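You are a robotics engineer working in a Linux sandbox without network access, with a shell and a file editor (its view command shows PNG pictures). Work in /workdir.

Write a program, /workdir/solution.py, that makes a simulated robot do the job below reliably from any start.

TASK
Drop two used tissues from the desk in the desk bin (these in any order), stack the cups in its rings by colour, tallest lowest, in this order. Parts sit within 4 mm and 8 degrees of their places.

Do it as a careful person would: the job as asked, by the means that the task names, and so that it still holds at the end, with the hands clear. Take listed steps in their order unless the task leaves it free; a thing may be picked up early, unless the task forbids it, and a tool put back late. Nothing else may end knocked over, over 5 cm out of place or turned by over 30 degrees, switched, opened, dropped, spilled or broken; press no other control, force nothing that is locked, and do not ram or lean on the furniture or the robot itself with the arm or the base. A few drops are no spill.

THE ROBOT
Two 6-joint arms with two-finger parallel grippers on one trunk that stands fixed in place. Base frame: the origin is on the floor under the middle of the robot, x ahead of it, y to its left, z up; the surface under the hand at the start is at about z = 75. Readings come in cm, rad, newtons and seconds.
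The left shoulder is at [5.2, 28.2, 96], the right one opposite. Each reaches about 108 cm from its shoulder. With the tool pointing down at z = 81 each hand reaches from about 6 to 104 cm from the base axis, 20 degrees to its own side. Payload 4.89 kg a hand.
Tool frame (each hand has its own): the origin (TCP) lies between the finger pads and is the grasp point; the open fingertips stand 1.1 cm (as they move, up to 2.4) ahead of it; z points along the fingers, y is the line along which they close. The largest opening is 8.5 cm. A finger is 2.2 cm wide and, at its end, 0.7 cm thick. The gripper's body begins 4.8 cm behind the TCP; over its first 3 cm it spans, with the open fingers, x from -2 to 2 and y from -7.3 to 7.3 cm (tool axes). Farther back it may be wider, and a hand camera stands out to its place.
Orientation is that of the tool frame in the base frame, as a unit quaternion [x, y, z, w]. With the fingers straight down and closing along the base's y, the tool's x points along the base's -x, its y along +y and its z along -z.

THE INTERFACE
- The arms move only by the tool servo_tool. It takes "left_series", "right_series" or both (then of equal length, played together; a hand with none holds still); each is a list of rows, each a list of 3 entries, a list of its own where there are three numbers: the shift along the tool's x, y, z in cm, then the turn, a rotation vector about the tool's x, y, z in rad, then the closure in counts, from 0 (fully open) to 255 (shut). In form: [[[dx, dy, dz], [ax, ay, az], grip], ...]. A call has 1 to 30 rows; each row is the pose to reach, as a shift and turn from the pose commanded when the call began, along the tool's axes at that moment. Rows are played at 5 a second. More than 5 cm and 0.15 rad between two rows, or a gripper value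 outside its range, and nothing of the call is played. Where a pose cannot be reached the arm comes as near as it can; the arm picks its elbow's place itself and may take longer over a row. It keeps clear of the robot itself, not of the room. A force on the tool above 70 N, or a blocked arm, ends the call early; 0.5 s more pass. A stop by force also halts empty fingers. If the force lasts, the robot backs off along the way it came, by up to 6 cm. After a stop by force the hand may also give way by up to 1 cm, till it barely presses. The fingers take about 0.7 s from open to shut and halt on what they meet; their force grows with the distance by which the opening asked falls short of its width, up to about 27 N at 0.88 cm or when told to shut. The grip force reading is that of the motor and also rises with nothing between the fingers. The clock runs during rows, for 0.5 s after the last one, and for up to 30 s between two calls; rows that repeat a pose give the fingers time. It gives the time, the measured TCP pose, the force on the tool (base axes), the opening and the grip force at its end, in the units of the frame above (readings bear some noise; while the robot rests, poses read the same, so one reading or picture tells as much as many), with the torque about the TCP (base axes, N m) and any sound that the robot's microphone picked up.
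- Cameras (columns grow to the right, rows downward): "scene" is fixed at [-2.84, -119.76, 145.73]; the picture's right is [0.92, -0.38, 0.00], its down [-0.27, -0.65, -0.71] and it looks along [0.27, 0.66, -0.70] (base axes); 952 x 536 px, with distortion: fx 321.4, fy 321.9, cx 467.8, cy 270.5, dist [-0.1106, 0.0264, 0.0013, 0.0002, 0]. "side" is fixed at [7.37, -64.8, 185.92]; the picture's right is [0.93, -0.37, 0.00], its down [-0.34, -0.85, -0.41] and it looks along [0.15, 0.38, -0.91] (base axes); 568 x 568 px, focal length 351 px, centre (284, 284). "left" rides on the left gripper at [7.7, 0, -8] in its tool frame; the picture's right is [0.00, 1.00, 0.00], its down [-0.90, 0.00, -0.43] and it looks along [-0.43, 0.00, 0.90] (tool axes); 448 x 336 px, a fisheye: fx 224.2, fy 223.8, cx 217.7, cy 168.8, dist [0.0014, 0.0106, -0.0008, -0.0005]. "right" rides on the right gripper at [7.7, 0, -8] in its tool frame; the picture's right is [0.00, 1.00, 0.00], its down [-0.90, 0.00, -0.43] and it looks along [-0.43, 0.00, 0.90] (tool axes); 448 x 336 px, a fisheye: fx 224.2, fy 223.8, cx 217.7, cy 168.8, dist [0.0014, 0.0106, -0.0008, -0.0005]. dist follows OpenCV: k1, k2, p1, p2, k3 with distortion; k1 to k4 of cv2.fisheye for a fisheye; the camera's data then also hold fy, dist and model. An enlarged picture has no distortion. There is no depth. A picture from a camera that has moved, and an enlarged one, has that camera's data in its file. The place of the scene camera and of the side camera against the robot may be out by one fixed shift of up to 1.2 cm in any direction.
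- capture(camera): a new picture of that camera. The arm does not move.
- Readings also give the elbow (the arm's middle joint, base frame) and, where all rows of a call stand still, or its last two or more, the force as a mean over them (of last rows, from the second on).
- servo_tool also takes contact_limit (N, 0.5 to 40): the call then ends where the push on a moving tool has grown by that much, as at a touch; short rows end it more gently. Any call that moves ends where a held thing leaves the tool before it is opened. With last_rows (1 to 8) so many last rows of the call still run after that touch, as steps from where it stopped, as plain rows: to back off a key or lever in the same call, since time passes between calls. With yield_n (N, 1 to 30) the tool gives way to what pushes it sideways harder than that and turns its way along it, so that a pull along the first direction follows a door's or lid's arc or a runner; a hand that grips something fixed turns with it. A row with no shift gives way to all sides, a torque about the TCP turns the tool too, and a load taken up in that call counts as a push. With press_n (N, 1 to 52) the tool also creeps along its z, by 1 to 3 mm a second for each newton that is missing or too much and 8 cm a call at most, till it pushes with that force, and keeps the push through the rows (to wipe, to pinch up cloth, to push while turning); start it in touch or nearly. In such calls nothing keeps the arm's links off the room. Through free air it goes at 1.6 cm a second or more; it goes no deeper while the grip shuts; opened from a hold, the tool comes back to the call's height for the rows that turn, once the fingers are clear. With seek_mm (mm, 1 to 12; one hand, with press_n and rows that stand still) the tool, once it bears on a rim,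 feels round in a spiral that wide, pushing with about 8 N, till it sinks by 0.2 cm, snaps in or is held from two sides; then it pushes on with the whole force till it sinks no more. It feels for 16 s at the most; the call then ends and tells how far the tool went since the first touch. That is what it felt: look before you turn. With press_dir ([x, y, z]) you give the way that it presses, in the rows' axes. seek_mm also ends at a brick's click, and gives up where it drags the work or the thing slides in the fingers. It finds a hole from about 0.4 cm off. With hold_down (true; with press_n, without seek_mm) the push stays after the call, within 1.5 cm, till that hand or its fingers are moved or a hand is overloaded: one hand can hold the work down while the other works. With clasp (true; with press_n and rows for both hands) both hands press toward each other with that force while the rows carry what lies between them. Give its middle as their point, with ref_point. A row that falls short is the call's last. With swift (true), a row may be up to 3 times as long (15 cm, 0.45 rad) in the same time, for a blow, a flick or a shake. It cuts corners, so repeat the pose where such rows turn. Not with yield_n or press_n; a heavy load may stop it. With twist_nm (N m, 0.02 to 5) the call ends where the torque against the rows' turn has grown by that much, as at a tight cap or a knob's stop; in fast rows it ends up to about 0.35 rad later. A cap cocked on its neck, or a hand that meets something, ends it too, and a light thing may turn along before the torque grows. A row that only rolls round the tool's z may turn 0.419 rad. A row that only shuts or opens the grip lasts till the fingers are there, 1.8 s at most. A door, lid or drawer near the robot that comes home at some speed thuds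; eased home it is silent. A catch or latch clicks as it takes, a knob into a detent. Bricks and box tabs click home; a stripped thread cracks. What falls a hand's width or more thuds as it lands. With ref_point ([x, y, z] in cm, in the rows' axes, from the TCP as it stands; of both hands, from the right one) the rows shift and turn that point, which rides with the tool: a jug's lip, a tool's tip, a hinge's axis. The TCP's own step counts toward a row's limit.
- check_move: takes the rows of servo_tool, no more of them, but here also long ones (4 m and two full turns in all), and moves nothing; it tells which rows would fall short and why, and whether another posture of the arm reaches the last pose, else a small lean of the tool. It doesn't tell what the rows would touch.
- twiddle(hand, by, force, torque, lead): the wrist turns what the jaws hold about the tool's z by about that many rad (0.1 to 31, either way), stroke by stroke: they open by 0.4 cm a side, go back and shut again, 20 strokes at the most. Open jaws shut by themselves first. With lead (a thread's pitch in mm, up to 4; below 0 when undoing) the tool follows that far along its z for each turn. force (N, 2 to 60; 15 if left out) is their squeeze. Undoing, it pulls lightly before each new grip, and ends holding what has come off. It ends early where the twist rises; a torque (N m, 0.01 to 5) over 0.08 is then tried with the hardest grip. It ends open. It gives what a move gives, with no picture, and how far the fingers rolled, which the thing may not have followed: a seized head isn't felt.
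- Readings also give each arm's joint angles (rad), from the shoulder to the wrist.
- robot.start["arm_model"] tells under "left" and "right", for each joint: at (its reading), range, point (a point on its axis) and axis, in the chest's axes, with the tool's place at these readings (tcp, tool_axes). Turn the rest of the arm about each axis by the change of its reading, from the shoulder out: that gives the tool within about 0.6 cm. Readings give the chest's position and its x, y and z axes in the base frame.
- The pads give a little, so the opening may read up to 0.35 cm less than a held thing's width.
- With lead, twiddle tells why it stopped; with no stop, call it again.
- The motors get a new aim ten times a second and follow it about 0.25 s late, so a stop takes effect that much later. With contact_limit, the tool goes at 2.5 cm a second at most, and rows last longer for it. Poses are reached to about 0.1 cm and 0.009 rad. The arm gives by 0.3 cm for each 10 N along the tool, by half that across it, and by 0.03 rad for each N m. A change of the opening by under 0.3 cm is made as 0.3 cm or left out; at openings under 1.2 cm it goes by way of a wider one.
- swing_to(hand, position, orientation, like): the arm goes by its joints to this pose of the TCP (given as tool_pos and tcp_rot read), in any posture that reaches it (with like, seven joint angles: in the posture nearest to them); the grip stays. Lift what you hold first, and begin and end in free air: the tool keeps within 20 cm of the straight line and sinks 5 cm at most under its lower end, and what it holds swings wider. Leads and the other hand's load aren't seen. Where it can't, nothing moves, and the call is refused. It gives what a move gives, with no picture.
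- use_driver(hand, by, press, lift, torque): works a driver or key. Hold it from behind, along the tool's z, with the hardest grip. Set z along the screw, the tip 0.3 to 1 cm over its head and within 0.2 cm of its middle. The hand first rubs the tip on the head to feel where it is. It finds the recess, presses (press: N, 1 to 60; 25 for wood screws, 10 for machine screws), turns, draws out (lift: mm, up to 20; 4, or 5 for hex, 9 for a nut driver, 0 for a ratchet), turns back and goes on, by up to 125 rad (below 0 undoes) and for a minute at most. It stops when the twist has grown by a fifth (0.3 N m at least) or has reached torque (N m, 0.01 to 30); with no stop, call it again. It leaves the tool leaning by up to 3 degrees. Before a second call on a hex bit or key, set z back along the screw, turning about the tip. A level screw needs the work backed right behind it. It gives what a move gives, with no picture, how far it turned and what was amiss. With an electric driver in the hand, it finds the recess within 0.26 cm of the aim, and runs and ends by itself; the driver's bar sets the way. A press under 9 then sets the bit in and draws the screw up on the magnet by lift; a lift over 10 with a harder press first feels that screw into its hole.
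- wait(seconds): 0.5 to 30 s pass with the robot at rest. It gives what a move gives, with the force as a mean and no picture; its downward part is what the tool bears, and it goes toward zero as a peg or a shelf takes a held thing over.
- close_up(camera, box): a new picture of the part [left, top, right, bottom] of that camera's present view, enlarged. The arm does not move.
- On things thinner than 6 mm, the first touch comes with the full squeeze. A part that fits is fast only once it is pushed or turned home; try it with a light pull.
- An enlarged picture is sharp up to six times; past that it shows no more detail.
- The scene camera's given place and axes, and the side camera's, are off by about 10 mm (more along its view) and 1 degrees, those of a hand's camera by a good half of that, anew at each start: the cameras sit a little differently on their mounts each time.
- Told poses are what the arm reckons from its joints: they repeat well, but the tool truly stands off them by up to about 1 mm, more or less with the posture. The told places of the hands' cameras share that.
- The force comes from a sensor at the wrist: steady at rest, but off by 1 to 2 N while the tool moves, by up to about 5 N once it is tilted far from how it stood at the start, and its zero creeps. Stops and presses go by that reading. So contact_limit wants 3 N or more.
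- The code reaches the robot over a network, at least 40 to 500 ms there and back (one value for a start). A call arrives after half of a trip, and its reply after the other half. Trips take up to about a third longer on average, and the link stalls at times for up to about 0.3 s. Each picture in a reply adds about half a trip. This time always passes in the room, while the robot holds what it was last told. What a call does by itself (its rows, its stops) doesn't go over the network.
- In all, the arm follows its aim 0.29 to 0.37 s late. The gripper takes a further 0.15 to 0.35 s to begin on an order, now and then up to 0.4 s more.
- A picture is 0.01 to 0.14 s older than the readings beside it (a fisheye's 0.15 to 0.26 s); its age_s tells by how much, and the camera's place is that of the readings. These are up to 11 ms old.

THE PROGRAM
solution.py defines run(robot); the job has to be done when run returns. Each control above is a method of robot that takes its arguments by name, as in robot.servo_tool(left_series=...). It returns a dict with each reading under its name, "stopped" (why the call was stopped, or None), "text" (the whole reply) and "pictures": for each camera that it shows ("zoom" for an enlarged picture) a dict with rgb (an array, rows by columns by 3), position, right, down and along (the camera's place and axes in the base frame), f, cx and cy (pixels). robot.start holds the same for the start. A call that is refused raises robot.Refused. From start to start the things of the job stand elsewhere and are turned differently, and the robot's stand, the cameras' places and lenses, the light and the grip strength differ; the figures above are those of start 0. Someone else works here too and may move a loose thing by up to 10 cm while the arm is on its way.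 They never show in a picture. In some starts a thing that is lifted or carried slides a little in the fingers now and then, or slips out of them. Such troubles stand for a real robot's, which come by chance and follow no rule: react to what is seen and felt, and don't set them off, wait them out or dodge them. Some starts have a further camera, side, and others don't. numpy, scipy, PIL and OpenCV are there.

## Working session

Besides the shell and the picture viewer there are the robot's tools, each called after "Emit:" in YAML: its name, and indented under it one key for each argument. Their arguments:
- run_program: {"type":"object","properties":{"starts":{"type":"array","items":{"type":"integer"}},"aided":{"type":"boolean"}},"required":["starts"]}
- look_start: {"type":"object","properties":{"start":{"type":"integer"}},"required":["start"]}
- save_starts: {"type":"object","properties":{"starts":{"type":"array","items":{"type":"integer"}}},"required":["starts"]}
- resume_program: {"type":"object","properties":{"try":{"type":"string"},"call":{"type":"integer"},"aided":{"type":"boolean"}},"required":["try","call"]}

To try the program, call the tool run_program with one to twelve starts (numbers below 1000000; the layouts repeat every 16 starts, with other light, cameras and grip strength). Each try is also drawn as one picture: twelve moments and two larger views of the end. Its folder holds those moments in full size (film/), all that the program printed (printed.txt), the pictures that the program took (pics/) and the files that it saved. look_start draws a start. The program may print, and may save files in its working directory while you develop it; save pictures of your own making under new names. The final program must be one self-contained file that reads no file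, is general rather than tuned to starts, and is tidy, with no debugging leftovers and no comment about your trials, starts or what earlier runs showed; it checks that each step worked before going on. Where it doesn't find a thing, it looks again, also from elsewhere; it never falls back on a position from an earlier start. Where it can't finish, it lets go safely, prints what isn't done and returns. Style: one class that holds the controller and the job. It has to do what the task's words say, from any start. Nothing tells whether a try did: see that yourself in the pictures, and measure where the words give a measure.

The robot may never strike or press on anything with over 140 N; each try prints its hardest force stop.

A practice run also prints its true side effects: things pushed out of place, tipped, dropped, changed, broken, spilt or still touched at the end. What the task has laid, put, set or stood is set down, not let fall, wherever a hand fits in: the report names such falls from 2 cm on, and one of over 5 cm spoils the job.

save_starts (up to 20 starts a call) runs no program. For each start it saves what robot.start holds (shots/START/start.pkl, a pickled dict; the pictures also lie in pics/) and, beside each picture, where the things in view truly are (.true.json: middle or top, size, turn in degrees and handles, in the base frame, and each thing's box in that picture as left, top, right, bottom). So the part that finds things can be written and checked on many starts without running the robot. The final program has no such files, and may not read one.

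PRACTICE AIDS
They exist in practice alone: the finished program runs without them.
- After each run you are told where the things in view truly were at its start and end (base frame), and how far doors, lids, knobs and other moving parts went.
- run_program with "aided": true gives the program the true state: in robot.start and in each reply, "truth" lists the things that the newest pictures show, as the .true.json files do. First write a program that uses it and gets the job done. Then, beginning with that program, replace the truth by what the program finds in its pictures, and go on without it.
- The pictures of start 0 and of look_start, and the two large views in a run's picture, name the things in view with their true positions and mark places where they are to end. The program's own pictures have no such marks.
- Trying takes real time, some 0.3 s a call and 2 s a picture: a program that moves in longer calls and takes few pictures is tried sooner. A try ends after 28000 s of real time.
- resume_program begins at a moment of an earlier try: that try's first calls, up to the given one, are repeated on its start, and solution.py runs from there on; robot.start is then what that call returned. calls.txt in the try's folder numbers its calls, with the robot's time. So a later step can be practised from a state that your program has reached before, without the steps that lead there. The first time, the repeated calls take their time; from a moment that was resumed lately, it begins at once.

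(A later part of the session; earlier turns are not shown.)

```bash
cd /workdir; sed -n 1,420p dev/sol.py
```

```text
"""Tidy the desk: drop two tissues in the desk bin, then stack the cups in the bin's rings.

The left hand takes the tissues and the right hand the cups. Everything is found with the two hand
cameras. Lengths are in cm and angles in rad. A pose is [x, y, z, yaw, lean x, lean y]: the tool
points down, turned by yaw about the vertical and then leaned about its own x and y.
"""
import re
from contextlib import suppress
from types import SimpleNamespace as Record

import cv2
import numpy as np
from scipy.ndimage import gaussian_filter1d
from scipy.optimize import least_squares, minimize
from scipy.spatial.transform import Rotation

UP = np.array([0.0, 0.0, 1.0])
DESK = 75.0
TRAVEL = 100.0                      # an empty hand clears everything within the work area here
OVERVIEW = 116.0
TISSUE_VANTAGE, CUP_VANTAGE = (38.0, 38.0), (38.0, -26.0)
WORK_DEPTH = 43.0                   # the work area reaches this far from the desk's front edge
PARKED = np.array([54.0, 29.0, 150.0, 0.0, 0.0, -0.8])      # the left hand, high over the right arm
CAMERA = np.array([7.7, 0.0, -8.0])
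LEANS = (0.0, 0.3, -0.3, 0.55, -0.55)
SLANTS = (-0.45, -0.6, -0.75)       # leans of the hand at a lying cup
GENTLY = dict(step=0.5, contact_limit=4)
NUDGES = np.vstack([np.zeros(3), 0.6 * np.eye(3), -0.6 * np.eye(3)])
ARM_BASE = np.array([6.0, 42.0])    # of the left arm; the right one is its mirror image
WRIST_BACK, WRIST_LINK, FOREARM_OUT = 24.2, 10.0, 13.3
# What flanks the desk: how far beyond its side edge, and from how far behind its front edge on.
FLANKS = {'left': (3.5, -50.0), 'right': (-1.5, 27.0)}

BOX_HALF, BOX_TOP, PLATE_TOP = 10.0, DESK + 9.3, DESK + 0.8
RING_OUT = 15.4                     # from the middle of the box to the line of the two rings

# radius, foot: of the rim's bead and of the base; height: of the bead over the base; depth: of the
# grasp point under the bead; approach, squeeze, release: closures of the fingers, in counts.
WHITE = dict(colour='white', radius=3.70, foot=2.65, depth=0.7, approach=0, squeeze=(28, 39, 50), release=10)
BROWN = dict(colour='brown', radius=3.06, foot=2.3, depth=-0.1, approach=30, squeeze=(66, 77, 88), release=50)
TALL = Record(name='tall cup', height=11.38, **WHITE)
SHORT = Record(name='short cup', height=9.48, **WHITE)
COFFEE = Record(name='coffee cup', height=5.88, **BROWN)
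# side: along the line of the rings; step: by how much a nested cup's rim stands over the one below.
RINGS = (dict(colour='white', side=5.0, radius=3.45, top=DESK + 3.8, step=2.8, cups=(TALL, SHORT)),
         dict(colour='brown', side=-5.0, radius=3.10, top=DESK + 3.0, step=2.33, cups=(COFFEE,) * 3))

# Colours as log(red / green) and log(green / blue), less those of the desk's wood.
TISSUE_TINT = (-0.14, -0.18)
BOX_TINT = (-0.11, 0.03)
WHITE_TINT = (-0.17, -0.14)


class DeskTidier:
    """The controller of both arms, the vision and the job. A setback raises RuntimeError."""

    def __init__(self, robot):
        self.robot = robot
        self.left, self.right = (
            Record(name=name, side=side, pose=np.zeros(6), counts=0, mount=np.zeros(6), wood=None, edge=None)
            for name, side in (('left', 1), ('right', -1)))
        self.note(robot.start)
        self.knocks = 0
        self.front = None
        self.bin = None
        self.rings = [Record(centre=None, level=0, rim=None, **ring) for ring in RINGS]
        self.cups = []
        self.held = None
        self.spare = None
        self.dropped = 0
        self.calibrated = self.measured = False

    # ------------------------------------------------------------------ moving the arms

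    @staticmethod
    def attitude(pose):
        """The tool's axes, as columns, at a pose."""
        return (Rotation.from_euler('z', pose[3]) * Rotation.from_quat([0, 1, 0, 0])
                * Rotation.from_rotvec([pose[4], pose[5], 0])).as_matrix()

    @staticmethod
    def turn(source, target):
        """The shortest rotation vector that takes one unit vector to another."""
        axis = np.cross(source, target)
        sine = np.linalg.norm(axis)
        return axis * np.arctan2(sine, np.dot(source, target)) / max(sine, 1e-9)

    def note(self, reply):
        """Take over a reply's readings. The yaw is kept unwrapped."""
        for arm in (self.left, self.right):
            if arm.name + '_tool_pos' not in reply:
                continue
            arm.axes = Rotation.from_quat(reply[arm.name + '_tcp_rot']).as_matrix()
            lean = self.turn(UP, -arm.axes[2])
            plumb = arm.axes @ Rotation.from_rotvec(lean).as_matrix()
            yaw = np.arctan2(-plumb[0, 1], plumb[1, 1])
            yaw += 2 * np.pi * round((arm.pose[3] - yaw) / (2 * np.pi))
            arm.pose = np.r_[reply[arm.name + '_tool_pos'], yaw, -lean[:2]]
            arm.opening = reply[arm.name + '_opening']
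            arm.squeeze = reply[arm.name + '_finger_force']

    def row(self, arm, pose):
        """A pose as a row of servo_tool."""
        shift = arm.axes.T @ (pose[:3] - arm.pose[:3])
        turn = Rotation.from_matrix(arm.axes.T @ self.attitude(pose)).as_rotvec()
        return [shift.tolist(), turn.tolist(), int(arm.counts)]

    @staticmethod
    def between(start, end, step, angle):
        """Poses from start (left out) to end, at most step and angle apart."""
        way = np.subtract(end, start)
        count = int(np.ceil(max(1, np.linalg.norm(way[:3]) / step, abs(way[3:]).sum() / angle)))
        return [start + way * k / count for k in range(1, count + 1)]

    @staticmethod
    def at_height(pose, z):
        return np.r_[pose[:2], z, pose[3:]]

    def move(self, arm, *poses, step=3.0, **limits):
        """Go through the poses, clear of what flanks the desk. Tells whether the last one was reached."""
        line, path = [arm.pose], [arm.pose]
        for pose in poses:
            line += self.between(line[-1], pose, step, 0.12)
        for pose in line[1:]:
            pose = pose.copy()
            while self.overreach(arm, pose) > 0:
                pose[1] -= 0.25 * arm.side
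            path += self.between(path[-1], pose, step + 0.3, 0.13)
        while len(path) > 1:
            start, part, path = path[0], path[1:23], path[22:]
            stopped = self.play(arm, part + part[-1:] * (1 if len(path) > 1 else 2), **limits)
            if stopped and ('blocked' in stopped or 'passed its limit' in stopped):
                self.knocks += 1
                self.play(arm, self.between(arm.pose, start, 2.0, 0.06)[:4])
                raise RuntimeError(f'the {arm.name} arm met something')
            if stopped:
                self.note(self.robot.wait(seconds=0.5))
            miss = part[-1] - arm.pose
            if np.linalg.norm(miss[:3]) > 0.5 or abs(miss[3:]).sum() > 0.03:
                return False
        return True

    def play(self, arm, poses, **limits):
        """One servo call. Gives the reason why it was stopped, or None."""
        reply = self.robot.servo_tool(**{arm.name + '_series': [self.row(arm, p) for p in poses]}, **limits)
        arm.pose = poses[len(poses) // 2]
        self.note(reply)
        return reply['stopped']

    def grip(self, arm, counts, rows=2):
        """Set the fingers without moving the hand."""
        arm.counts = counts
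        still = [[[0, 0, 0], [0, 0, 0], counts]] * rows
        self.note(self.robot.servo_tool(**{arm.name + '_series': still}))

    def rise(self, arm, z=TRAVEL):
        if arm.pose[2] < z - 0.5:
            self.move(arm, self.at_height(arm.pose, z))

    def travel(self, arm, pose):
        """Up, across and down to a pose. Tells whether it was reached."""
        self.rise(arm)
        above = self.at_height(pose, max(pose[2], TRAVEL))
        if not (self.move(arm, above) or self.move(arm, above)):
            return False
        return pose[2] >= TRAVEL or self.move(arm, pose, step=1.5)

    def reachable(self, arm, pose):
        """Whether the arm gets to a pose, coming from above."""
        path = self.between(arm.pose, self.at_height(pose, max(pose[2], TRAVEL)), 50.0, 1.0) + [pose]
        text = self.robot.check_move(**{arm.name + '_series': [self.row(arm, p) for p in path]})['text']
        short = re.search(r'fall short: row ([\d, ]+)', text)
        return not short or max(map(int, re.findall(r'\d+', short[1]))) < len(path) - 1

    @staticmethod
    def yaws(arm, point, span=2.6):
        """The yaws that the wrist's range allows at a point."""
        way = point[:2] - ARM_BASE * (1, arm.side)
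        return np.arctan2(way[1], way[0]) + 0.25 * arm.side + np.linspace(-span, span, 53)

    def overhead(self, point, z, yaw):
        """The pose at height z that puts the hand's camera straight over a point."""
        pose = np.r_[point[:2], z, yaw, 0, 0]
        pose[:2] -= (self.attitude(pose) @ CAMERA)[:2]
        return pose

    # ------------------------------------------------------------------ room for the hand

    def overreach(self, arm, pose):
        """How far the hand, or the forearm that rides outboard of it, is in what flanks the desk."""
        if arm.edge is None:
            return -np.inf
        axes = self.attitude(pose)
        wrist = pose[:3] - WRIST_BACK * axes[:, 2]
        way = wrist[:2] - ARM_BASE * (1, arm.side)
        pan = np.arctan2(way[1], way[0]) + arm.side * np.arcsin(min(FOREARM_OUT / np.linalg.norm(way), 1))
        outboard = arm.side * np.array([-np.sin(pan), np.cos(pan), 0])
        link = arm.side * np.cross(outboard, axes[:, 2])
        forearm = wrist + WRIST_LINK * link / np.linalg.norm(link) + FOREARM_OUT * outboard
        hand = pose[:3] + np.array([CAMERA, (0, 5, -5), (0, -5, -5), (0, 3, 0), (0, -3, 0)]) @ axes.T
        balls = [(forearm, 6.0), (wrist, 6.0)] + [(point, 2.6) for point in hand]
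        beyond, behind = FLANKS[arm.name]
        return max(min(arm.side * (point[1] - arm.edge) - beyond, point[0] - self.front - behind) + radius
                   for point, radius in balls)

    @staticmethod
    def outline(opening):
        """Points that fill the hand and the wrist, in the tool frame."""
        tip = np.interp(opening, [0, 3, 5.4, 7, 8.5], [2.4, 2.35, 2.05, 1.65, 1.1])
        pad = opening / 2
        blocks = [((-1.1, 1.1), (pad, pad + 1.35), (tip - 4.3, tip)),
                  ((-1.4, 1.4), (pad, pad + 3.15), (-7.0, tip - 4.3)),
                  ((-2.0, 2.0), (0, pad + 1.0), (-7.0, tip - 5.5)),
                  ((-1.4, 1.4), (0, 6.9), (-9.0, -7.0)),
                  ((-5.5, 9.9), (0, 1.7), (-12.0, -8.3)),
                  ((-3.8, 3.8), (0, 3.8), (-22.0, -10.0))]
        points = []
        for block, pitch in zip(blocks, (0.8, 0.8, 1.2, 1.2, 1.2, 2.5)):
            axes = [np.linspace(a, b, int((b - a) / pitch) + 2) for a, b in block]
            points.append(np.stack(np.meshgrid(*axes), -1).reshape(-1, 3))
        points = np.vstack(points)
        return np.vstack([points, points * [1, -1, 1]])

    def posts(self, skip=None):
        """What stands on the desk, but for skip, as upright cylinders: rows of x, y, radius, top."""
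        edge = np.linspace(-BOX_HALF, BOX_HALF, 33)
        wall = [point for t in edge for s in (-BOX_HALF, BOX_HALF) for point in ((s, t), (t, s))]
        posts = [[*xy, 0.2, BOX_TOP + 0.3] for xy in self.on_bin(wall)]
        for ring in self.rings:
            if ring.rim is None or ring is skip:
                posts.append([*ring.centre, ring.radius, ring.top])
            else:
                posts.append([*ring.centre, ring.cups[0].radius + 0.1, ring.rim.centre[2] + 0.15])
        for cup in self.cups:
            if cup is not skip:
                top = cup.centre[2] + 0.15 + cup.kind.radius * np.hypot(*cup.axis[:2])
                posts += [[*(cup.centre - cup.axis * t)[:2], cup.kind.radius + 0.1, top]
                          for t in np.linspace(0, cup.kind.height - cup.kind.foot, 3)]
        return np.array(posts)

    def clearance(self, pose, outline, posts):
        """The least gap between the hand at a pose and the posts or the desk."""
        points = pose[:3] + outline @ self.attitude(pose).T
        points = points[points[:, 2] < max(posts[:, 3].max(), pose[2]) + 3]
        beside = np.hypot(points[:, :1] - posts[:, 0], points[:, 1:2] - posts[:, 1]) - posts[:, 2]
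        gaps = np.maximum(beside, points[:, 2:] - posts[:, 3])
        return gaps.min() if points[:, 2].min() > DESK + 0.2 else -1.0

    def choose(self, arm, poses, openings, skip=None, wanted=1.5):
        """The roomiest pose within reach, with little turning and leaning; None if there is none."""
        outline = np.vstack([self.outline(opening) for opening in openings])
        posts = self.posts(skip)
        poses = np.reshape([pose for pose in poses if self.overreach(arm, pose) < -0.7], (-1, 6))
        gaps = np.array([self.clearance(pose, outline, posts) for pose in poses])
        worth = (np.minimum(gaps, wanted) - 0.1 * abs(poses[:, 3]) - 2.5 * abs(poses[:, 5])
                 - 0.1 * abs(poses[:, 3] - arm.pose[3]))
        for k in np.argsort(-worth):
            wrist = poses[k, :3] - WRIST_BACK * self.attitude(poses[k])[:, 2]
            if (gaps[k] > 0.15 and (abs(poses[k, 5]) < 0.4 or wrist[0] < self.front + WORK_DEPTH + 2)
                    and self.reachable(arm, poses[k])):
                return poses[k]
        return None

    # ------------------------------------------------------------------ camera geometry

    def look(self, arm):
        """A picture of the arm's camera, with its tints and the camera's data."""
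        picture = self.robot.capture(camera=arm.name)['pictures'][arm.name]
        return self.make_view(arm, picture)

    def make_view(self, arm, picture):
        rgb = np.asarray(picture['rgb'], np.float32)
        u, _, vt = np.linalg.svd(np.array([picture[k] for k in ('right', 'down', 'along')]).T)
        log = np.log(cv2.GaussianBlur(rgb, (0, 0), 0.8) + 4)
        view = Record(arm=arm, rgb=rgb, place=np.array(picture['position'], float), axes=u @ vt,
                      focal=np.array([picture['f'], picture['fy']]), lens=picture['dist'],
                      middle=np.array([picture['cx'], picture['cy']]),
                      tint=np.dstack([-np.diff(log, axis=2), log[..., 1]]))
        if arm.wood is None:
            arm.wood = self.wood_tint(view)
        view.tint[..., :2] -= arm.wood
        return view

    @staticmethod
    def camera(view, mount=None):
        """The camera's place and axes, corrected for how it sits on its mount."""
        mount = view.arm.mount if mount is None else mount
        return view.place + view.axes @ mount[:3], view.axes @ Rotation.from_rotvec(mount[3:]).as_matrix()

    def project(self, view, points):
        """The pixels at which points in the room show."""
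        place, axes = self.camera(view)
        local = (points - place) @ axes
        radial = np.hypot(local[..., 0], local[..., 1]) + 1e-9
        angle = np.arctan2(radial, local[..., 2])
        scale = angle * np.polyval([*view.lens[::-1], 1], angle ** 2) / radial
        return (view.middle + view.focal * local[..., :2] * scale[..., None]).astype(np.float32)

    def sample(self, view, image, points):
        """An image's values where a grid of points in the room shows; NaN outside the picture."""
        return cv2.remap(image, self.project(view, points), None, cv2.INTER_CUBIC, borderValue=(np.nan,) * 4)

    @staticmethod
    def grid(centre, half, pitch, z, yaw=0.0):
        """A level grid of points about a centre, turned by yaw."""
        u, v = np.meshgrid(*(np.arange(-h, h + pitch / 2, pitch) for h in np.broadcast_to(half, 2)),
                           indexing='ij')
        cos, sin = np.cos(yaw), np.sin(yaw)
        return np.dstack([centre[0] + u * cos - v * sin, centre[1] + u * sin + v * cos, z + 0 * u])

    def at_level(self, view, point, z):
        """Where the camera's ray through a point meets the height z."""
        place = self.camera(view)[0]
        return place + (point - place) * (z - place[2]) / (point[2] - place[2])

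    # ------------------------------------------------------------------ the desk and the bin

    def wood_tint(self, view):
        """The colour of the desk: the reddest of the colours that cover much of the view."""
        tints = self.sample(view, view.tint, self.grid(view.arm.pose, (20, 45), 1.0, DESK))
        tints = tints[tints[..., 2] > 3.4][:, :2]
        edges = np.arange(-0.2, 0.6, 0.01)
        counts = cv2.GaussianBlur(np.histogram2d(*tints.T, bins=edges)[0], (0, 0), 2)
        peaks = (counts == cv2.dilate(counts, np.ones((7, 7)))) & (counts > 0.2 * counts.max())
        mode = edges[np.argwhere(peaks)[-1]] + 0.005
        return np.median(tints[np.linalg.norm(tints - mode, axis=1) < 0.04], axis=0)

    @staticmethod
    def is_wood(tint):
        return (abs(tint[..., 0]) < 0.055) & (abs(tint[..., 1]) < 0.09) & (tint[..., 2] > 3.3)

    @staticmethod
    def is_tissue(tint):
        return (np.linalg.norm(tint[..., :2] - TISSUE_TINT, axis=-1) < 0.075) & (tint[..., 2] > 3.9)

    @staticmethod
    def is_cup(tint, kind):
        if kind.colour == 'brown':
            return (tint[..., 0] > 0.1) & (tint[..., 2] > 2.7)
        return (abs(tint[..., :2] - WHITE_TINT) < (0.1, 0.12)).all(axis=-1) & (tint[..., 2] > 3.7)

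    @staticmethod
    def is_box(tint):
        return (abs(tint[..., :2] - BOX_TINT) < (0.06, 0.12)).all(axis=-1)

    @staticmethod
    def is_plate(tint):
        return (tint[..., 0] < -0.25) & (tint[..., 1] > -0.2)

    def map_desk(self, view):
        """Find the desk's front edge, and its edge on the side of the view's arm, where the wood ends."""
        arm = view.arm
        points = self.grid(arm.pose, (30, 45), 0.5, DESK)[:, ::arm.side]
        wood = self.is_wood(self.sample(view, view.tint, points))
        starts = (wood[2:] & ~wood[:-2])[:55, 40:120].mean(1)
        row = starts.argmax() + 1
        ends = (wood[:, :-2] & ~wood[:, 2:])[row + 2:row + 62, 105:].mean(0)
        if starts.max() < 0.3 or ends.max() < 0.3:
            raise RuntimeError("the desk's edges are not to be seen")
        self.front, arm.edge = points[row, 0, 0], points[0, 106 + ends.argmax(), 1]

    def overview(self, arm, vantage):
        """A view of the desk from high over a place."""
        self.travel(arm, np.r_[vantage, OVERVIEW, 0, 0, 0])
        view = self.look(arm)
        if arm.edge is None:
            self.map_desk(view)
        return view

    def inset(self, point, depth=WORK_DEPTH):
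        """How far a point lies inside the part of the desk that reaches that deep from its front edge."""
        sides = [arm.side * (arm.edge - point[1]) for arm in (self.left, self.right) if arm.edge is not None]
        return min(point[0] - self.front, self.front + depth - point[0], *sides)

    def on_bin(self, points):
        """Points of the bin's frame (middle of the box, x toward the rings) in the base frame."""
        cos, sin = np.cos(self.bin.yaw), np.sin(self.bin.yaw)
        return self.bin.centre + np.asarray(points) @ [[cos, sin], [-sin, cos]]

    def find_box(self, view, around, half):
        """The square top of the bin's box: its middle and its yaw up to quarter turns, or None."""
        image = np.dstack([view.tint * np.float32([3, 2, 1]), self.is_box(view.tint).astype(np.float32)])
        pitch, best = 0.4, Record(score=0.3, centre=None)
        reach = round(BOX_HALF / pitch)
        for yaw in np.radians(np.arange(0, 90, 2)):
            points = self.grid(around, half + BOX_HALF, pitch, BOX_TOP, yaw)
            flat = self.sample(view, image, points)
            slopes = [np.nan_to_num(np.linalg.norm(np.gradient(flat[..., :3], axis=k), axis=2) / 0.08)
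                      .clip(0, 1) for k in (0, 1)]
            sides = [np.roll(cv2.blur(slopes[k] - slopes[1 - k], size), shift, k)
                     for k, size in enumerate(((43, 3), (3, 43))) for shift in (reach, -reach)]
            filled = cv2.blur(np.nan_to_num(flat[..., 3]), (47, 47))
            score = (np.mean(sides, 0) + np.min(sides, 0)) / 2 * np.minimum(filled / 0.25, 1)
            peak = np.unravel_index(score.argmax(), score.shape)
            if score[peak] > best.score:
                best = Record(score=score[peak], centre=points[peak][:2], yaw=yaw)
        return None if best.centre is None else best

    def find_bin(self, arm, vantages):
        """Find the box, then look from above it for the side with the green plate and the rings."""
        for vantage in vantages:
            box = self.find_box(self.overview(arm, vantage), vantage, 42.0)
            if box is None:
                continue
            self.travel(arm, self.overhead(box.centre, OVERVIEW, 0.0))
            view = self.look(arm)
            box = self.find_box(view, box.centre, 12.0)
            if box is None:
                continue
            yaws = box.yaw + np.arange(4) * np.pi / 2
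            strips = [self.grid(box.centre + 16.5 * np.array([np.cos(yaw), np.sin(yaw)]), (3, 9.5), 0.4,
                                PLATE_TOP, yaw) for yaw in yaws]
            green = [self.is_plate(self.sample(view, view.tint, strip)).mean() for strip in strips]
            if max(green) > 0.12:
                self.place_bin(box.centre, yaws[np.argmax(green)])
                return
        raise RuntimeError('the desk bin is not to be seen')

    def place_bin(self, centre, yaw):
        self.bin = Record(centre=centre, yaw=yaw)
```

```bash
cd /workdir; sed -n 420,780p dev/sol.py
```

```text
        self.bin = Record(centre=centre, yaw=yaw)
        for ring in self.rings:
            ring.centre = self.on_bin([RING_OUT, ring.side])

    # ------------------------------------------------------------------ rims and rings

    def find_circles(self, view, image, around, half, z, radii):
        """Thin bright level circles in an image, as (middle at height z, radius), clearest first."""
        pitch = 0.16
        points = self.grid(around, np.add(half, 5.0), pitch, z)
        flat = cv2.GaussianBlur(np.log(self.sample(view, image, points).clip(0) + 20), (0, 0), 1.0)
        xx, yy, xy = (np.nan_to_num(cv2.Sobel(flat, -1, *order)) for order in ((2, 0), (0, 2), (1, 1)))
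        ridge = ((np.hypot((xx - yy) / 2, xy) - (xx + yy) / 2) / 0.08).clip(0, 1)
        across = np.arctan2(-xy, (yy - xx) / 2)
        u, v = np.meshgrid(*[np.arange(-32, 33) * pitch] * 2)
        scores = []
        for radius in radii:
            band = np.exp(-0.5 * ((np.hypot(u, v) - radius) / 0.13) ** 2)
            scores.append(sum(cv2.filter2D(ridge * wave(across), -1,
                                           band * wave(2 * np.arctan2(v, u)) / band.sum())
                              for wave in (np.cos, np.sin)))
        score = np.max(scores, 0)
        peaks = (score == cv2.dilate(score, np.ones((15, 15)))) & (score > 0.35)
        peaks &= (abs(points[..., :2] - around[:2]) <= half).all(axis=2)
        order = np.argsort(-score[peaks])[:12]
        return list(zip(points[peaks][order], np.take(radii, np.argmax(scores, 0)[peaks][order])))

    def spokes(self, axis, count):
        """Unit vectors all round an axis."""
        angles = np.arange(count) * 2 * np.pi / count
        level = np.stack([np.cos(angles), np.sin(angles), 0 * angles], 1)
        return Rotation.from_rotvec(self.turn(UP, axis)).apply(level)

    def trace(self, view, image, centre, axis, radius, window, outer):
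        """Points of a bright bead near a circle: along its middle, or along its outer edge."""
        pitch, flank = 0.04, 12 if outer else 8
        radii = radius + np.arange(-window - flank * pitch, window + flank * pitch, pitch)
        spokes = self.spokes(axis, 216)
        values = self.sample(view, image, centre + spokes[:, None] * radii[:, None])
        values = gaussian_filter1d(values.reshape(72, 3, -1).mean(1), 1.0)
        seen = np.isfinite(values).all(1)
        values, spokes = values[seen], spokes[1::3][seen]
        crest = values[:, flank:-flank]
        height = (crest - np.maximum(values[:, :-2 * flank], values[:, 2 * flank:])) / (crest + 10)
        offset = np.arange(len(radii)) - flank - height.argmax(1)[:, None]
        slope, lines, edges = np.gradient(values, axis=1), np.arange(len(values)), []
        for sign in (-1,) if outer else (1, -1):
            near = (sign * offset <= 0) & (abs(offset) <= flank)
            k = np.where(near, sign * slope, -np.inf).argmax(1).clip(1, len(radii) - 2)
            a, b, c = (sign * slope[lines, k + j] for j in (-1, 0, 1))
            edges.append(radii[k] + pitch * (0.5 * (a - c) / np.minimum(a - 2 * b + c, -1e-9)).clip(-1, 1))
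        return (centre + spokes * np.mean(edges, 0)[:, None])[height.max(1) > 0.04]

    def fit_circle(self, view, centre, axis, radius, give=None, outer=False):
        """Fit a rim of known radius from a guess; support is the share of it that was seen.

        With give, the rim may be tilted, and is bent in by that much along the line of the fingers.
        """
        tilts, dent = give is not None, give or 0.0
        image = view.rgb[..., 0].copy() if outer else view.rgb[..., 1:].mean(2)
        place = self.camera(view)[0]
        for window in (0.55, 0.3, 0.25):
            rays = self.trace(view, image, centre, axis, radius - 0.2 * outer - dent / 2, window, outer) - place
            if len(rays) < 25:
                return None
            sideways = self.spokes(axis, 4)[:2]

            def unpack(x):
                normal = axis + x[3:] @ sideways if tilts else axis
                return centre + x[:3], normal / np.linalg.norm(normal)

            def misses(x):
                middle, normal = unpack(x)
                hits = place - middle + rays * ((middle - place) @ normal / (rays @ normal))[:, None]
                return np.linalg.norm(hits, axis=1) - radius + dent * (hits @ view.arm.axes[:, 1] / radius) ** 2

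            fit = least_squares(misses, np.zeros(5 if tilts else 3), loss='cauchy', f_scale=window / 6,
                                max_nfev=20)
            centre, axis = unpack(fit.x)
        return Record(centre=centre, axis=axis, support=np.sum(abs(fit.fun) < 0.09) / 72)

    def best_rim(self, view, guesses, radius, give):
        """The best supported of the tilted rims that lie near guesses of (centre, axis), or None."""
        best = Record(support=0.45, centre=None)
        for centre, axis in guesses:
            rim = self.fit_circle(view, centre, axis, radius, give)
            if (rim and rim.support > best.support + 0.03 and np.linalg.norm(rim.centre - centre) < 1.5
                    and rim.axis @ axis > 0.95):
                best = rim
                if best.support > 0.9:
                    break
        return None if best.centre is None else best

    def wall_tint(self, view, rim, radius):
        """The colour just inside a rim."""
        points = rim.centre + self.spokes(rim.axis, 36)[:, None] * radius * np.array([[0.7], [0.8]])
        return np.median(np.nan_to_num(self.sample(view, view.tint, points)).reshape(-1, 3), axis=0)

    def find_rims(self, view, kind, around, half, low, high):
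        """The rims of standing cups of one colour between two heights."""
        place, z = self.camera(view)[0], (low + high) / 2
        small, large = (kind.radius * (place[2] - z) / (place[2] - end) for end in (low, high))
        rims = []
        for middle, radius in self.find_circles(view, view.rgb[..., 1:].mean(2), around, half, z,
                                                np.arange(small, min(large, 4.7) + 0.06, 0.12)):
            guess = place + (middle - place) * kind.radius / radius
            rim = self.fit_circle(view, guess, UP, kind.radius)
            if rim is None or rim.support < 0.6 or not low < rim.centre[2] < high:
                continue
            redness = self.wall_tint(view, rim, kind.radius)[0]
            fresh = all(np.linalg.norm((rim.centre - other.centre)[:2]) > 3 for other in rims)
            if fresh and (redness > 0.08 if kind.colour == 'brown' else -0.25 < redness < 0.03):
                rims.append(rim)
        return rims

    def find_standing(self, view, around, half, slack=1.0):
        """The cups that stand on the desk; slack is how far out their rims' heights may seem."""
        cups = []
        for kinds in ((TALL, SHORT), (COFFEE,)):
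            low, high = DESK + kinds[-1].height - slack, DESK + kinds[0].height + slack
            for cup in self.find_rims(view, kinds[0], around, half, low, high):
                cup.kind = min(kinds, key=lambda kind: abs(cup.centre[2] - DESK - kind.height))
                cups.append(cup)
        return cups

    def calibrate(self):
        """Work out how the right camera sits on its mount, from cups seen in several postures."""
        arm = self.right
        cups = self.scan_cups(self.overview(arm, CUP_VANTAGE), 2.5)
        if len(cups) < 3:
            raise RuntimeError('too few cups are to be seen')
        middle = np.mean([cup.centre[:2] for cup in cups], axis=0)
        views = []
        for dx, dy, z, yaw in ((0, -12, 114, 0), (0, -4, 102, 1.2), (3, 0, 98, 0), (0, 4, 102, -1.2),
                               (0, 18, 114, 0)):
            self.travel(arm, np.r_[middle + (dx, dy), z, yaw, 0, 0])
            views.append(self.look(arm))
        for slack in (2.5, 1.2):
            self.adjust_mount(views, [self.find_standing(view, middle, 25.0, slack) for view in views])
        self.calibrated = True

    def adjust_mount(self, views, sightings):
        """Fit the mount and the cups' places to the directions in which the cups were seen."""
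        marks, seen = [], []
        for view, cups in zip(views, sightings):
            place, axes = self.camera(view)
            for cup in cups:
                same = [k for k, mark in enumerate(marks) if mark.kind.colour == cup.kind.colour
                        and np.linalg.norm((mark.centre - cup.centre)[:2]) < 4]
                seen.append((view, same[0] if same else len(marks), (cup.centre - place) @ axes))
                marks += [] if same else [cup]
        if len(seen) - len(marks) < 8:
            raise RuntimeError('the cups were not seen from enough places')
        brown = [mark.kind is COFFEE for mark in marks]

        def misses(x):
            centres, errors = x[6:].reshape(-1, 3), [x[:3] / 0.7, x[3:6] / 0.012]
            for view, k, local in seen:
                place, axes = self.camera(view, x[:6])
                miss = (centres[k] - place) @ axes - local
                ray = local / np.linalg.norm(local)
                errors.append((miss - 0.9 * (miss @ ray) * ray) / 0.06)
            return np.concatenate(errors + [(centres[brown, 2] - DESK - COFFEE.height) / 0.03])

        x = np.r_[self.right.mount, np.ravel([mark.centre for mark in marks])]
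        for loss in ('soft_l1', 'cauchy'):
            fit = least_squares(misses, x, loss=loss, f_scale=2.0, x_scale='jac', max_nfev=60)
            x = fit.x
        if np.median(abs(fit.fun)) > 1.5:
            raise RuntimeError('the views of the cups disagree')
        self.right.mount = x[:6]

    def vantages(self, first):
        """Places from which to look over the desk, the nearest to the first one first."""
        others = [np.array([x, y], float) for x in (38, 54) for y in (-44, -24, -2, 22)]
        return [np.array(first, float)] + sorted(others, key=lambda p: np.linalg.norm(p - first))

    def scan_cups(self, view, slack=1.0):
        """The cups in an overview that stand on the desk outside the rings."""
        cups = self.find_standing(view, view.arm.pose[:2] + (5, 0), (30.0, 36.0), slack)
        return [cup for cup in cups if self.inset(cup.centre, WORK_DEPTH + 8) > -3 and not self.ring_at(cup.centre)]

    def ring_at(self, point):
        return next((ring for ring in self.rings if ring.centre is not None
                     and np.linalg.norm(point[:2] - ring.centre) < 3), None)

    def seat(self, ring, level):
        """The height of the rim of a ring's cup of that level (0: the lowest) on a level desk."""
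        return PLATE_TOP + ring.cups[0].height + level * ring.step

    def read_ring(self, view, ring):
        """From a view from above a ring, note where it is and how many cups it holds."""
        kind = ring.cups[0]
        rims = self.find_rims(view, kind, ring.centre, 2.5, self.seat(ring, 0) - 1.0,
                              self.seat(ring, len(ring.cups) - 1) + 1.5)
        if rims:
            ring.rim = max(rims, key=lambda rim: rim.centre[2])
            ring.level = 1 + round((ring.rim.centre[2] - self.seat(ring, 0) - 0.25) / ring.step)
            return ring.rim.centre[:2]
        for middle, _ in self.find_circles(view, view.rgb[..., 0].copy(), ring.centre, 2.5, ring.top,
                                           ring.radius - np.array([0.4, 0.3, 0.2, 0.1])):
            edge = self.fit_circle(view, middle, UP, ring.radius, outer=True)
            if edge and edge.support > 0.5 and abs(edge.centre[2] - ring.top) < 1.8:
                ring.rim, ring.level = None, 0
                return self.at_level(view, edge.centre, ring.top)[:2]
        raise RuntimeError(f'the {ring.colour} ring is not where it was expected')

    def inspect(self, ring, yaw=0.0):
        """Take the empty hand's camera over a ring and read it."""
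        self.travel(self.right, self.overhead(ring.centre, TRAVEL, yaw))
        return self.read_ring(self.look(self.right), ring)

    def measure_bin(self):
        """Find the bin, and then its exact place from its two rings."""
        self.find_bin(self.right, self.vantages(self.bin.centre if self.bin else (42, 5)))
        white, brown = (self.inspect(ring) for ring in self.rings)
        line = white - brown
        if abs(np.linalg.norm(line) - (self.rings[0].side - self.rings[1].side)) > 0.6:
            raise RuntimeError('the two rings were not seen at their distance')
        yaw = np.arctan2(-line[0], line[1])
        self.place_bin((white + brown) / 2 - RING_OUT * np.array([np.cos(yaw), np.sin(yaw)]), yaw)
        self.rings[0].centre, self.rings[1].centre = white, brown
        self.measured = True

    # ------------------------------------------------------------------ cups that have fallen over

    def silhouette(self, view, cup, margin=0.0):
        """The mask of a cup in a view, grown by a margin."""
        kind, spokes = cup.kind, self.spokes(cup.axis, 20)
        points = np.vstack([cup.centre + margin * cup.axis + spokes * (kind.radius + margin),
                            cup.centre - (kind.height + margin) * cup.axis + spokes * (kind.foot + margin)])
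        hull = cv2.convexHull(np.round(self.project(view, points) * 16).astype(np.int32))
        return cv2.fillConvexPoly(np.zeros(view.rgb.shape[:2], np.uint8), hull, 1, cv2.LINE_8, 4)

    def stray_colour(self, view, kind):
        """Where a view has the colour of a kind of cup, but for the rings and the cups that are known."""
        image = cv2.morphologyEx(self.is_cup(view.tint, kind).astype(np.float32), cv2.MORPH_CLOSE,
                                 np.ones((5, 5)))
        corners = np.array([[self.front, self.right.edge, DESK], [self.front, self.right.edge + 120, DESK],
                            [self.front + 60, self.right.edge + 120, DESK], [self.front + 60, self.right.edge, DESK]])
        border = np.vstack([np.linspace(a, b, 30) for a, b in zip(corners, np.roll(corners, 1, 0))])
        image *= cv2.fillPoly(np.full_like(image, 0.4), [self.project(view, border).astype(np.int32)], 1.0)
        stacks = [Record(centre=np.r_[ring.centre, top], axis=UP,
                         kind=Record(radius=ring.radius, foot=ring.radius, height=top - PLATE_TOP))
                  for ring in self.rings for top in [ring.rim.centre[2] if ring.rim else ring.top]]
        for cup in self.cups + stacks:
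            image[self.silhouette(view, cup, 0.3) > 0] = 0
        return image

    def fit_lying(self, sights, kind, middle, headings):
        """Fit a lying cup's outline to (view, colour image) pairs; from two on, its height and slope too."""
        def unpack(x):
            lift, slope = x[3:] if len(sights) > 1 else (0, 0)
            heading, slope = x[2] / 5, np.arctan2(kind.radius + 0.1 - kind.foot, kind.height) + slope / 5
            axis = np.r_[np.cos(slope) * np.array([np.cos(heading), np.sin(heading)]), np.sin(slope)]
            z = DESK + (kind.radius + kind.foot) / 2 + lift
            return Record(kind=kind, axis=axis, centre=np.r_[x[:2], z] + axis * kind.height / 2, middle=x[:2],
                          heading=heading)

        def cost(x):
            cup, contrast = unpack(x), 0.0
            for view, image in sights:
                inner, outer = (self.silhouette(view, cup, margin) for margin in (0.05, 1.0))
                contrast += cv2.mean(image, inner)[0] - cv2.mean(image, outer - inner)[0]
            return 0.01 * abs(x[3:]).sum() - contrast / len(sights)

        fits = []
        for heading in headings:
            x = np.r_[middle, 5 * heading, np.zeros(2 if len(sights) > 1 else 0)]
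            for size in (1.5, 0.5):
                simplex = x + np.vstack([0 * x, size * np.eye(len(x))])
                x = minimize(cost, x, method='Nelder-Mead',
                             options=dict(initial_simplex=simplex, xatol=size / 10, fatol=0.01)).x
            fits.append(Record(support=-cost(x), **vars(unpack(x))))
        return max(fits, key=lambda fit: fit.support)

    def spot_lying(self, view, kind):
        """What looks like a lying cup of a kind in an overview, the likeliest first."""
        image = self.stray_colour(view, kind)
        points = self.grid(view.arm.pose, (30, 34), 0.5, DESK + 3)
        flat = np.nan_to_num(self.sample(view, image, points))
        blob = cv2.GaussianBlur(flat, (0, 0), 3.5) - cv2.GaussianBlur(flat, (0, 0), 10)
        peaks = (blob == cv2.dilate(blob, np.ones((15, 15)))) & (blob > 0.25)
        spots = [point for point in points[peaks][np.argsort(-blob[peaks])] if self.inset(point, WORK_DEPTH + 12) > 0
                 and (kind is COFFEE or not self.over_box(self.at_level(view, point, BOX_TOP)))]
        cups = [self.fit_lying([(view, image)], kind, spot[:2], np.arange(4) * np.pi / 2) for spot in spots[:4]]
        return sorted((cup for cup in cups if cup.support > 0.5), key=lambda cup: -cup.support)

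    def examine_lying(self, cup):
        """Measure a lying cup from two places close above it; None if it is no such cup."""
        sights = []
        for shift in ((-6.0, 12.0), (0.0, 0.0)):
            over = np.maximum(cup.middle + shift, (26.0, -np.inf))
            self.travel(self.right, self.overhead(over, TRAVEL + 2, 0.0))
            view = self.look(self.right)
            sights.append((view, self.stray_colour(view, cup.kind)))
        cup = self.fit_lying(sights, cup.kind, cup.middle, cup.heading + np.arange(4) * np.pi / 2)
        return cup if cup.support > 0.55 else None

    def bare_spot(self, view):
        """The roomiest patch of bare desk that the right hand reaches with ease."""
        points = self.grid((max(self.front + 25, 49), self.right.edge + 33), (10, 22), 0.5, DESK)
        wood = self.is_wood(self.sample(view, view.tint, points)).astype(np.uint8)
        posts = self.posts()
        return max(points[cv2.erode(cv2.medianBlur(wood, 3), np.ones((13, 13))) > 0][::3, :2], default=None,
                   key=lambda p: min((np.hypot(*(p - posts[:, :2]).T) - posts[:, 2]).min(), self.inset(p) + 2))

    # ------------------------------------------------------------------ the tissues

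    def find_tissues(self, view):
        """The middles of the pale, creased patches in the work area outside the box, the widest first."""
        pitch = 0.25
        points = self.grid(view.arm.pose, (32, 45), pitch, DESK + 1.5)
        tint = np.nan_to_num(self.sample(view, view.tint, points))
        mask = cv2.morphologyEx(self.is_tissue(tint).astype(np.uint8), cv2.MORPH_CLOSE, np.ones((3, 3)))
        room = cv2.distanceTransform(np.pad(mask, 1), cv2.DIST_L2, 5)[1:-1, 1:-1] * pitch
        inner = (room > 0.7) + 1e-6
        fine, coarse = (cv2.GaussianBlur(tint[..., 2] * inner, (0, 0), sigma)
                        / cv2.GaussianBlur(inner, (0, 0), sigma) for sigma in (1, 4))
        tissues = []
        while room.max() > 2.6:
            peak = np.unravel_index(room.argmax(), room.shape)
            point, radius = points[peak], room[peak]
            distance = np.linalg.norm(points - point, axis=2)
            room[distance < radius + 4.5] = 0
            if (np.median(abs(fine - coarse)[distance < radius - 0.7]) > 0.022 and self.inset(point) > 1
                    and not self.over_box(self.at_level(view, point, BOX_TOP))):
                tissues.append(point[:2])
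        return tissues

    def over_box(self, point, margin=0.0):
        way = point[:2] - self.bin.centre
        cos, sin = np.cos(self.bin.yaw), np.sin(self.bin.yaw)
        return max(abs(way @ (cos, sin)), abs(way @ (-sin, cos))) < BOX_HALF + margin

    def holds_tissue(self):
        """Whether tissue hangs round the left fingertips."""
        arm, view = self.left, self.look(self.left)
        patch = self.grid((1.5, 0), (1.0, 1.0), 0.2, 3.0) @ arm.axes.T + arm.pose[:3]
        return self.is_tissue(self.sample(view, view.tint, patch)).mean() > 0.5

    def pick_tissue(self, spot):
        """Pinch up the tissue near a spot, following it if it is moved meanwhile."""
        arm = self.left
        self.grip(arm, 0)
        for _ in range(4):
            poses = [np.r_[spot, DESK + 2.6, yaw, 0, lean] for lean in LEANS[:3] for yaw in self.yaws(arm, spot)]
            pose = self.choose(arm, poses, (8.5, 4.0), wanted=3.0)
            if pose is None or not self.travel(arm, self.at_height(pose, 96.0)):
                raise RuntimeError('there is no room to take a tissue')
            near = [p for p in self.find_tissues(self.look(arm)) if np.linalg.norm(p - spot) < 13]
            if not near:
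                raise RuntimeError('a tissue is no longer where it was')
            spot = min(near, key=lambda p: np.linalg.norm(p - spot))
            if np.linalg.norm(spot - pose[:2]) < 2.0:
                break
        else:
            raise RuntimeError('a tissue does not lie still')
        self.move(arm, self.at_height(pose, BOX_TOP + 3.5), step=2.0)
        view = self.look(arm)
        if self.is_tissue(self.sample(view, view.tint, self.grid(pose, 2.0, 0.3, DESK + 1.5))).mean() < 0.6:
```

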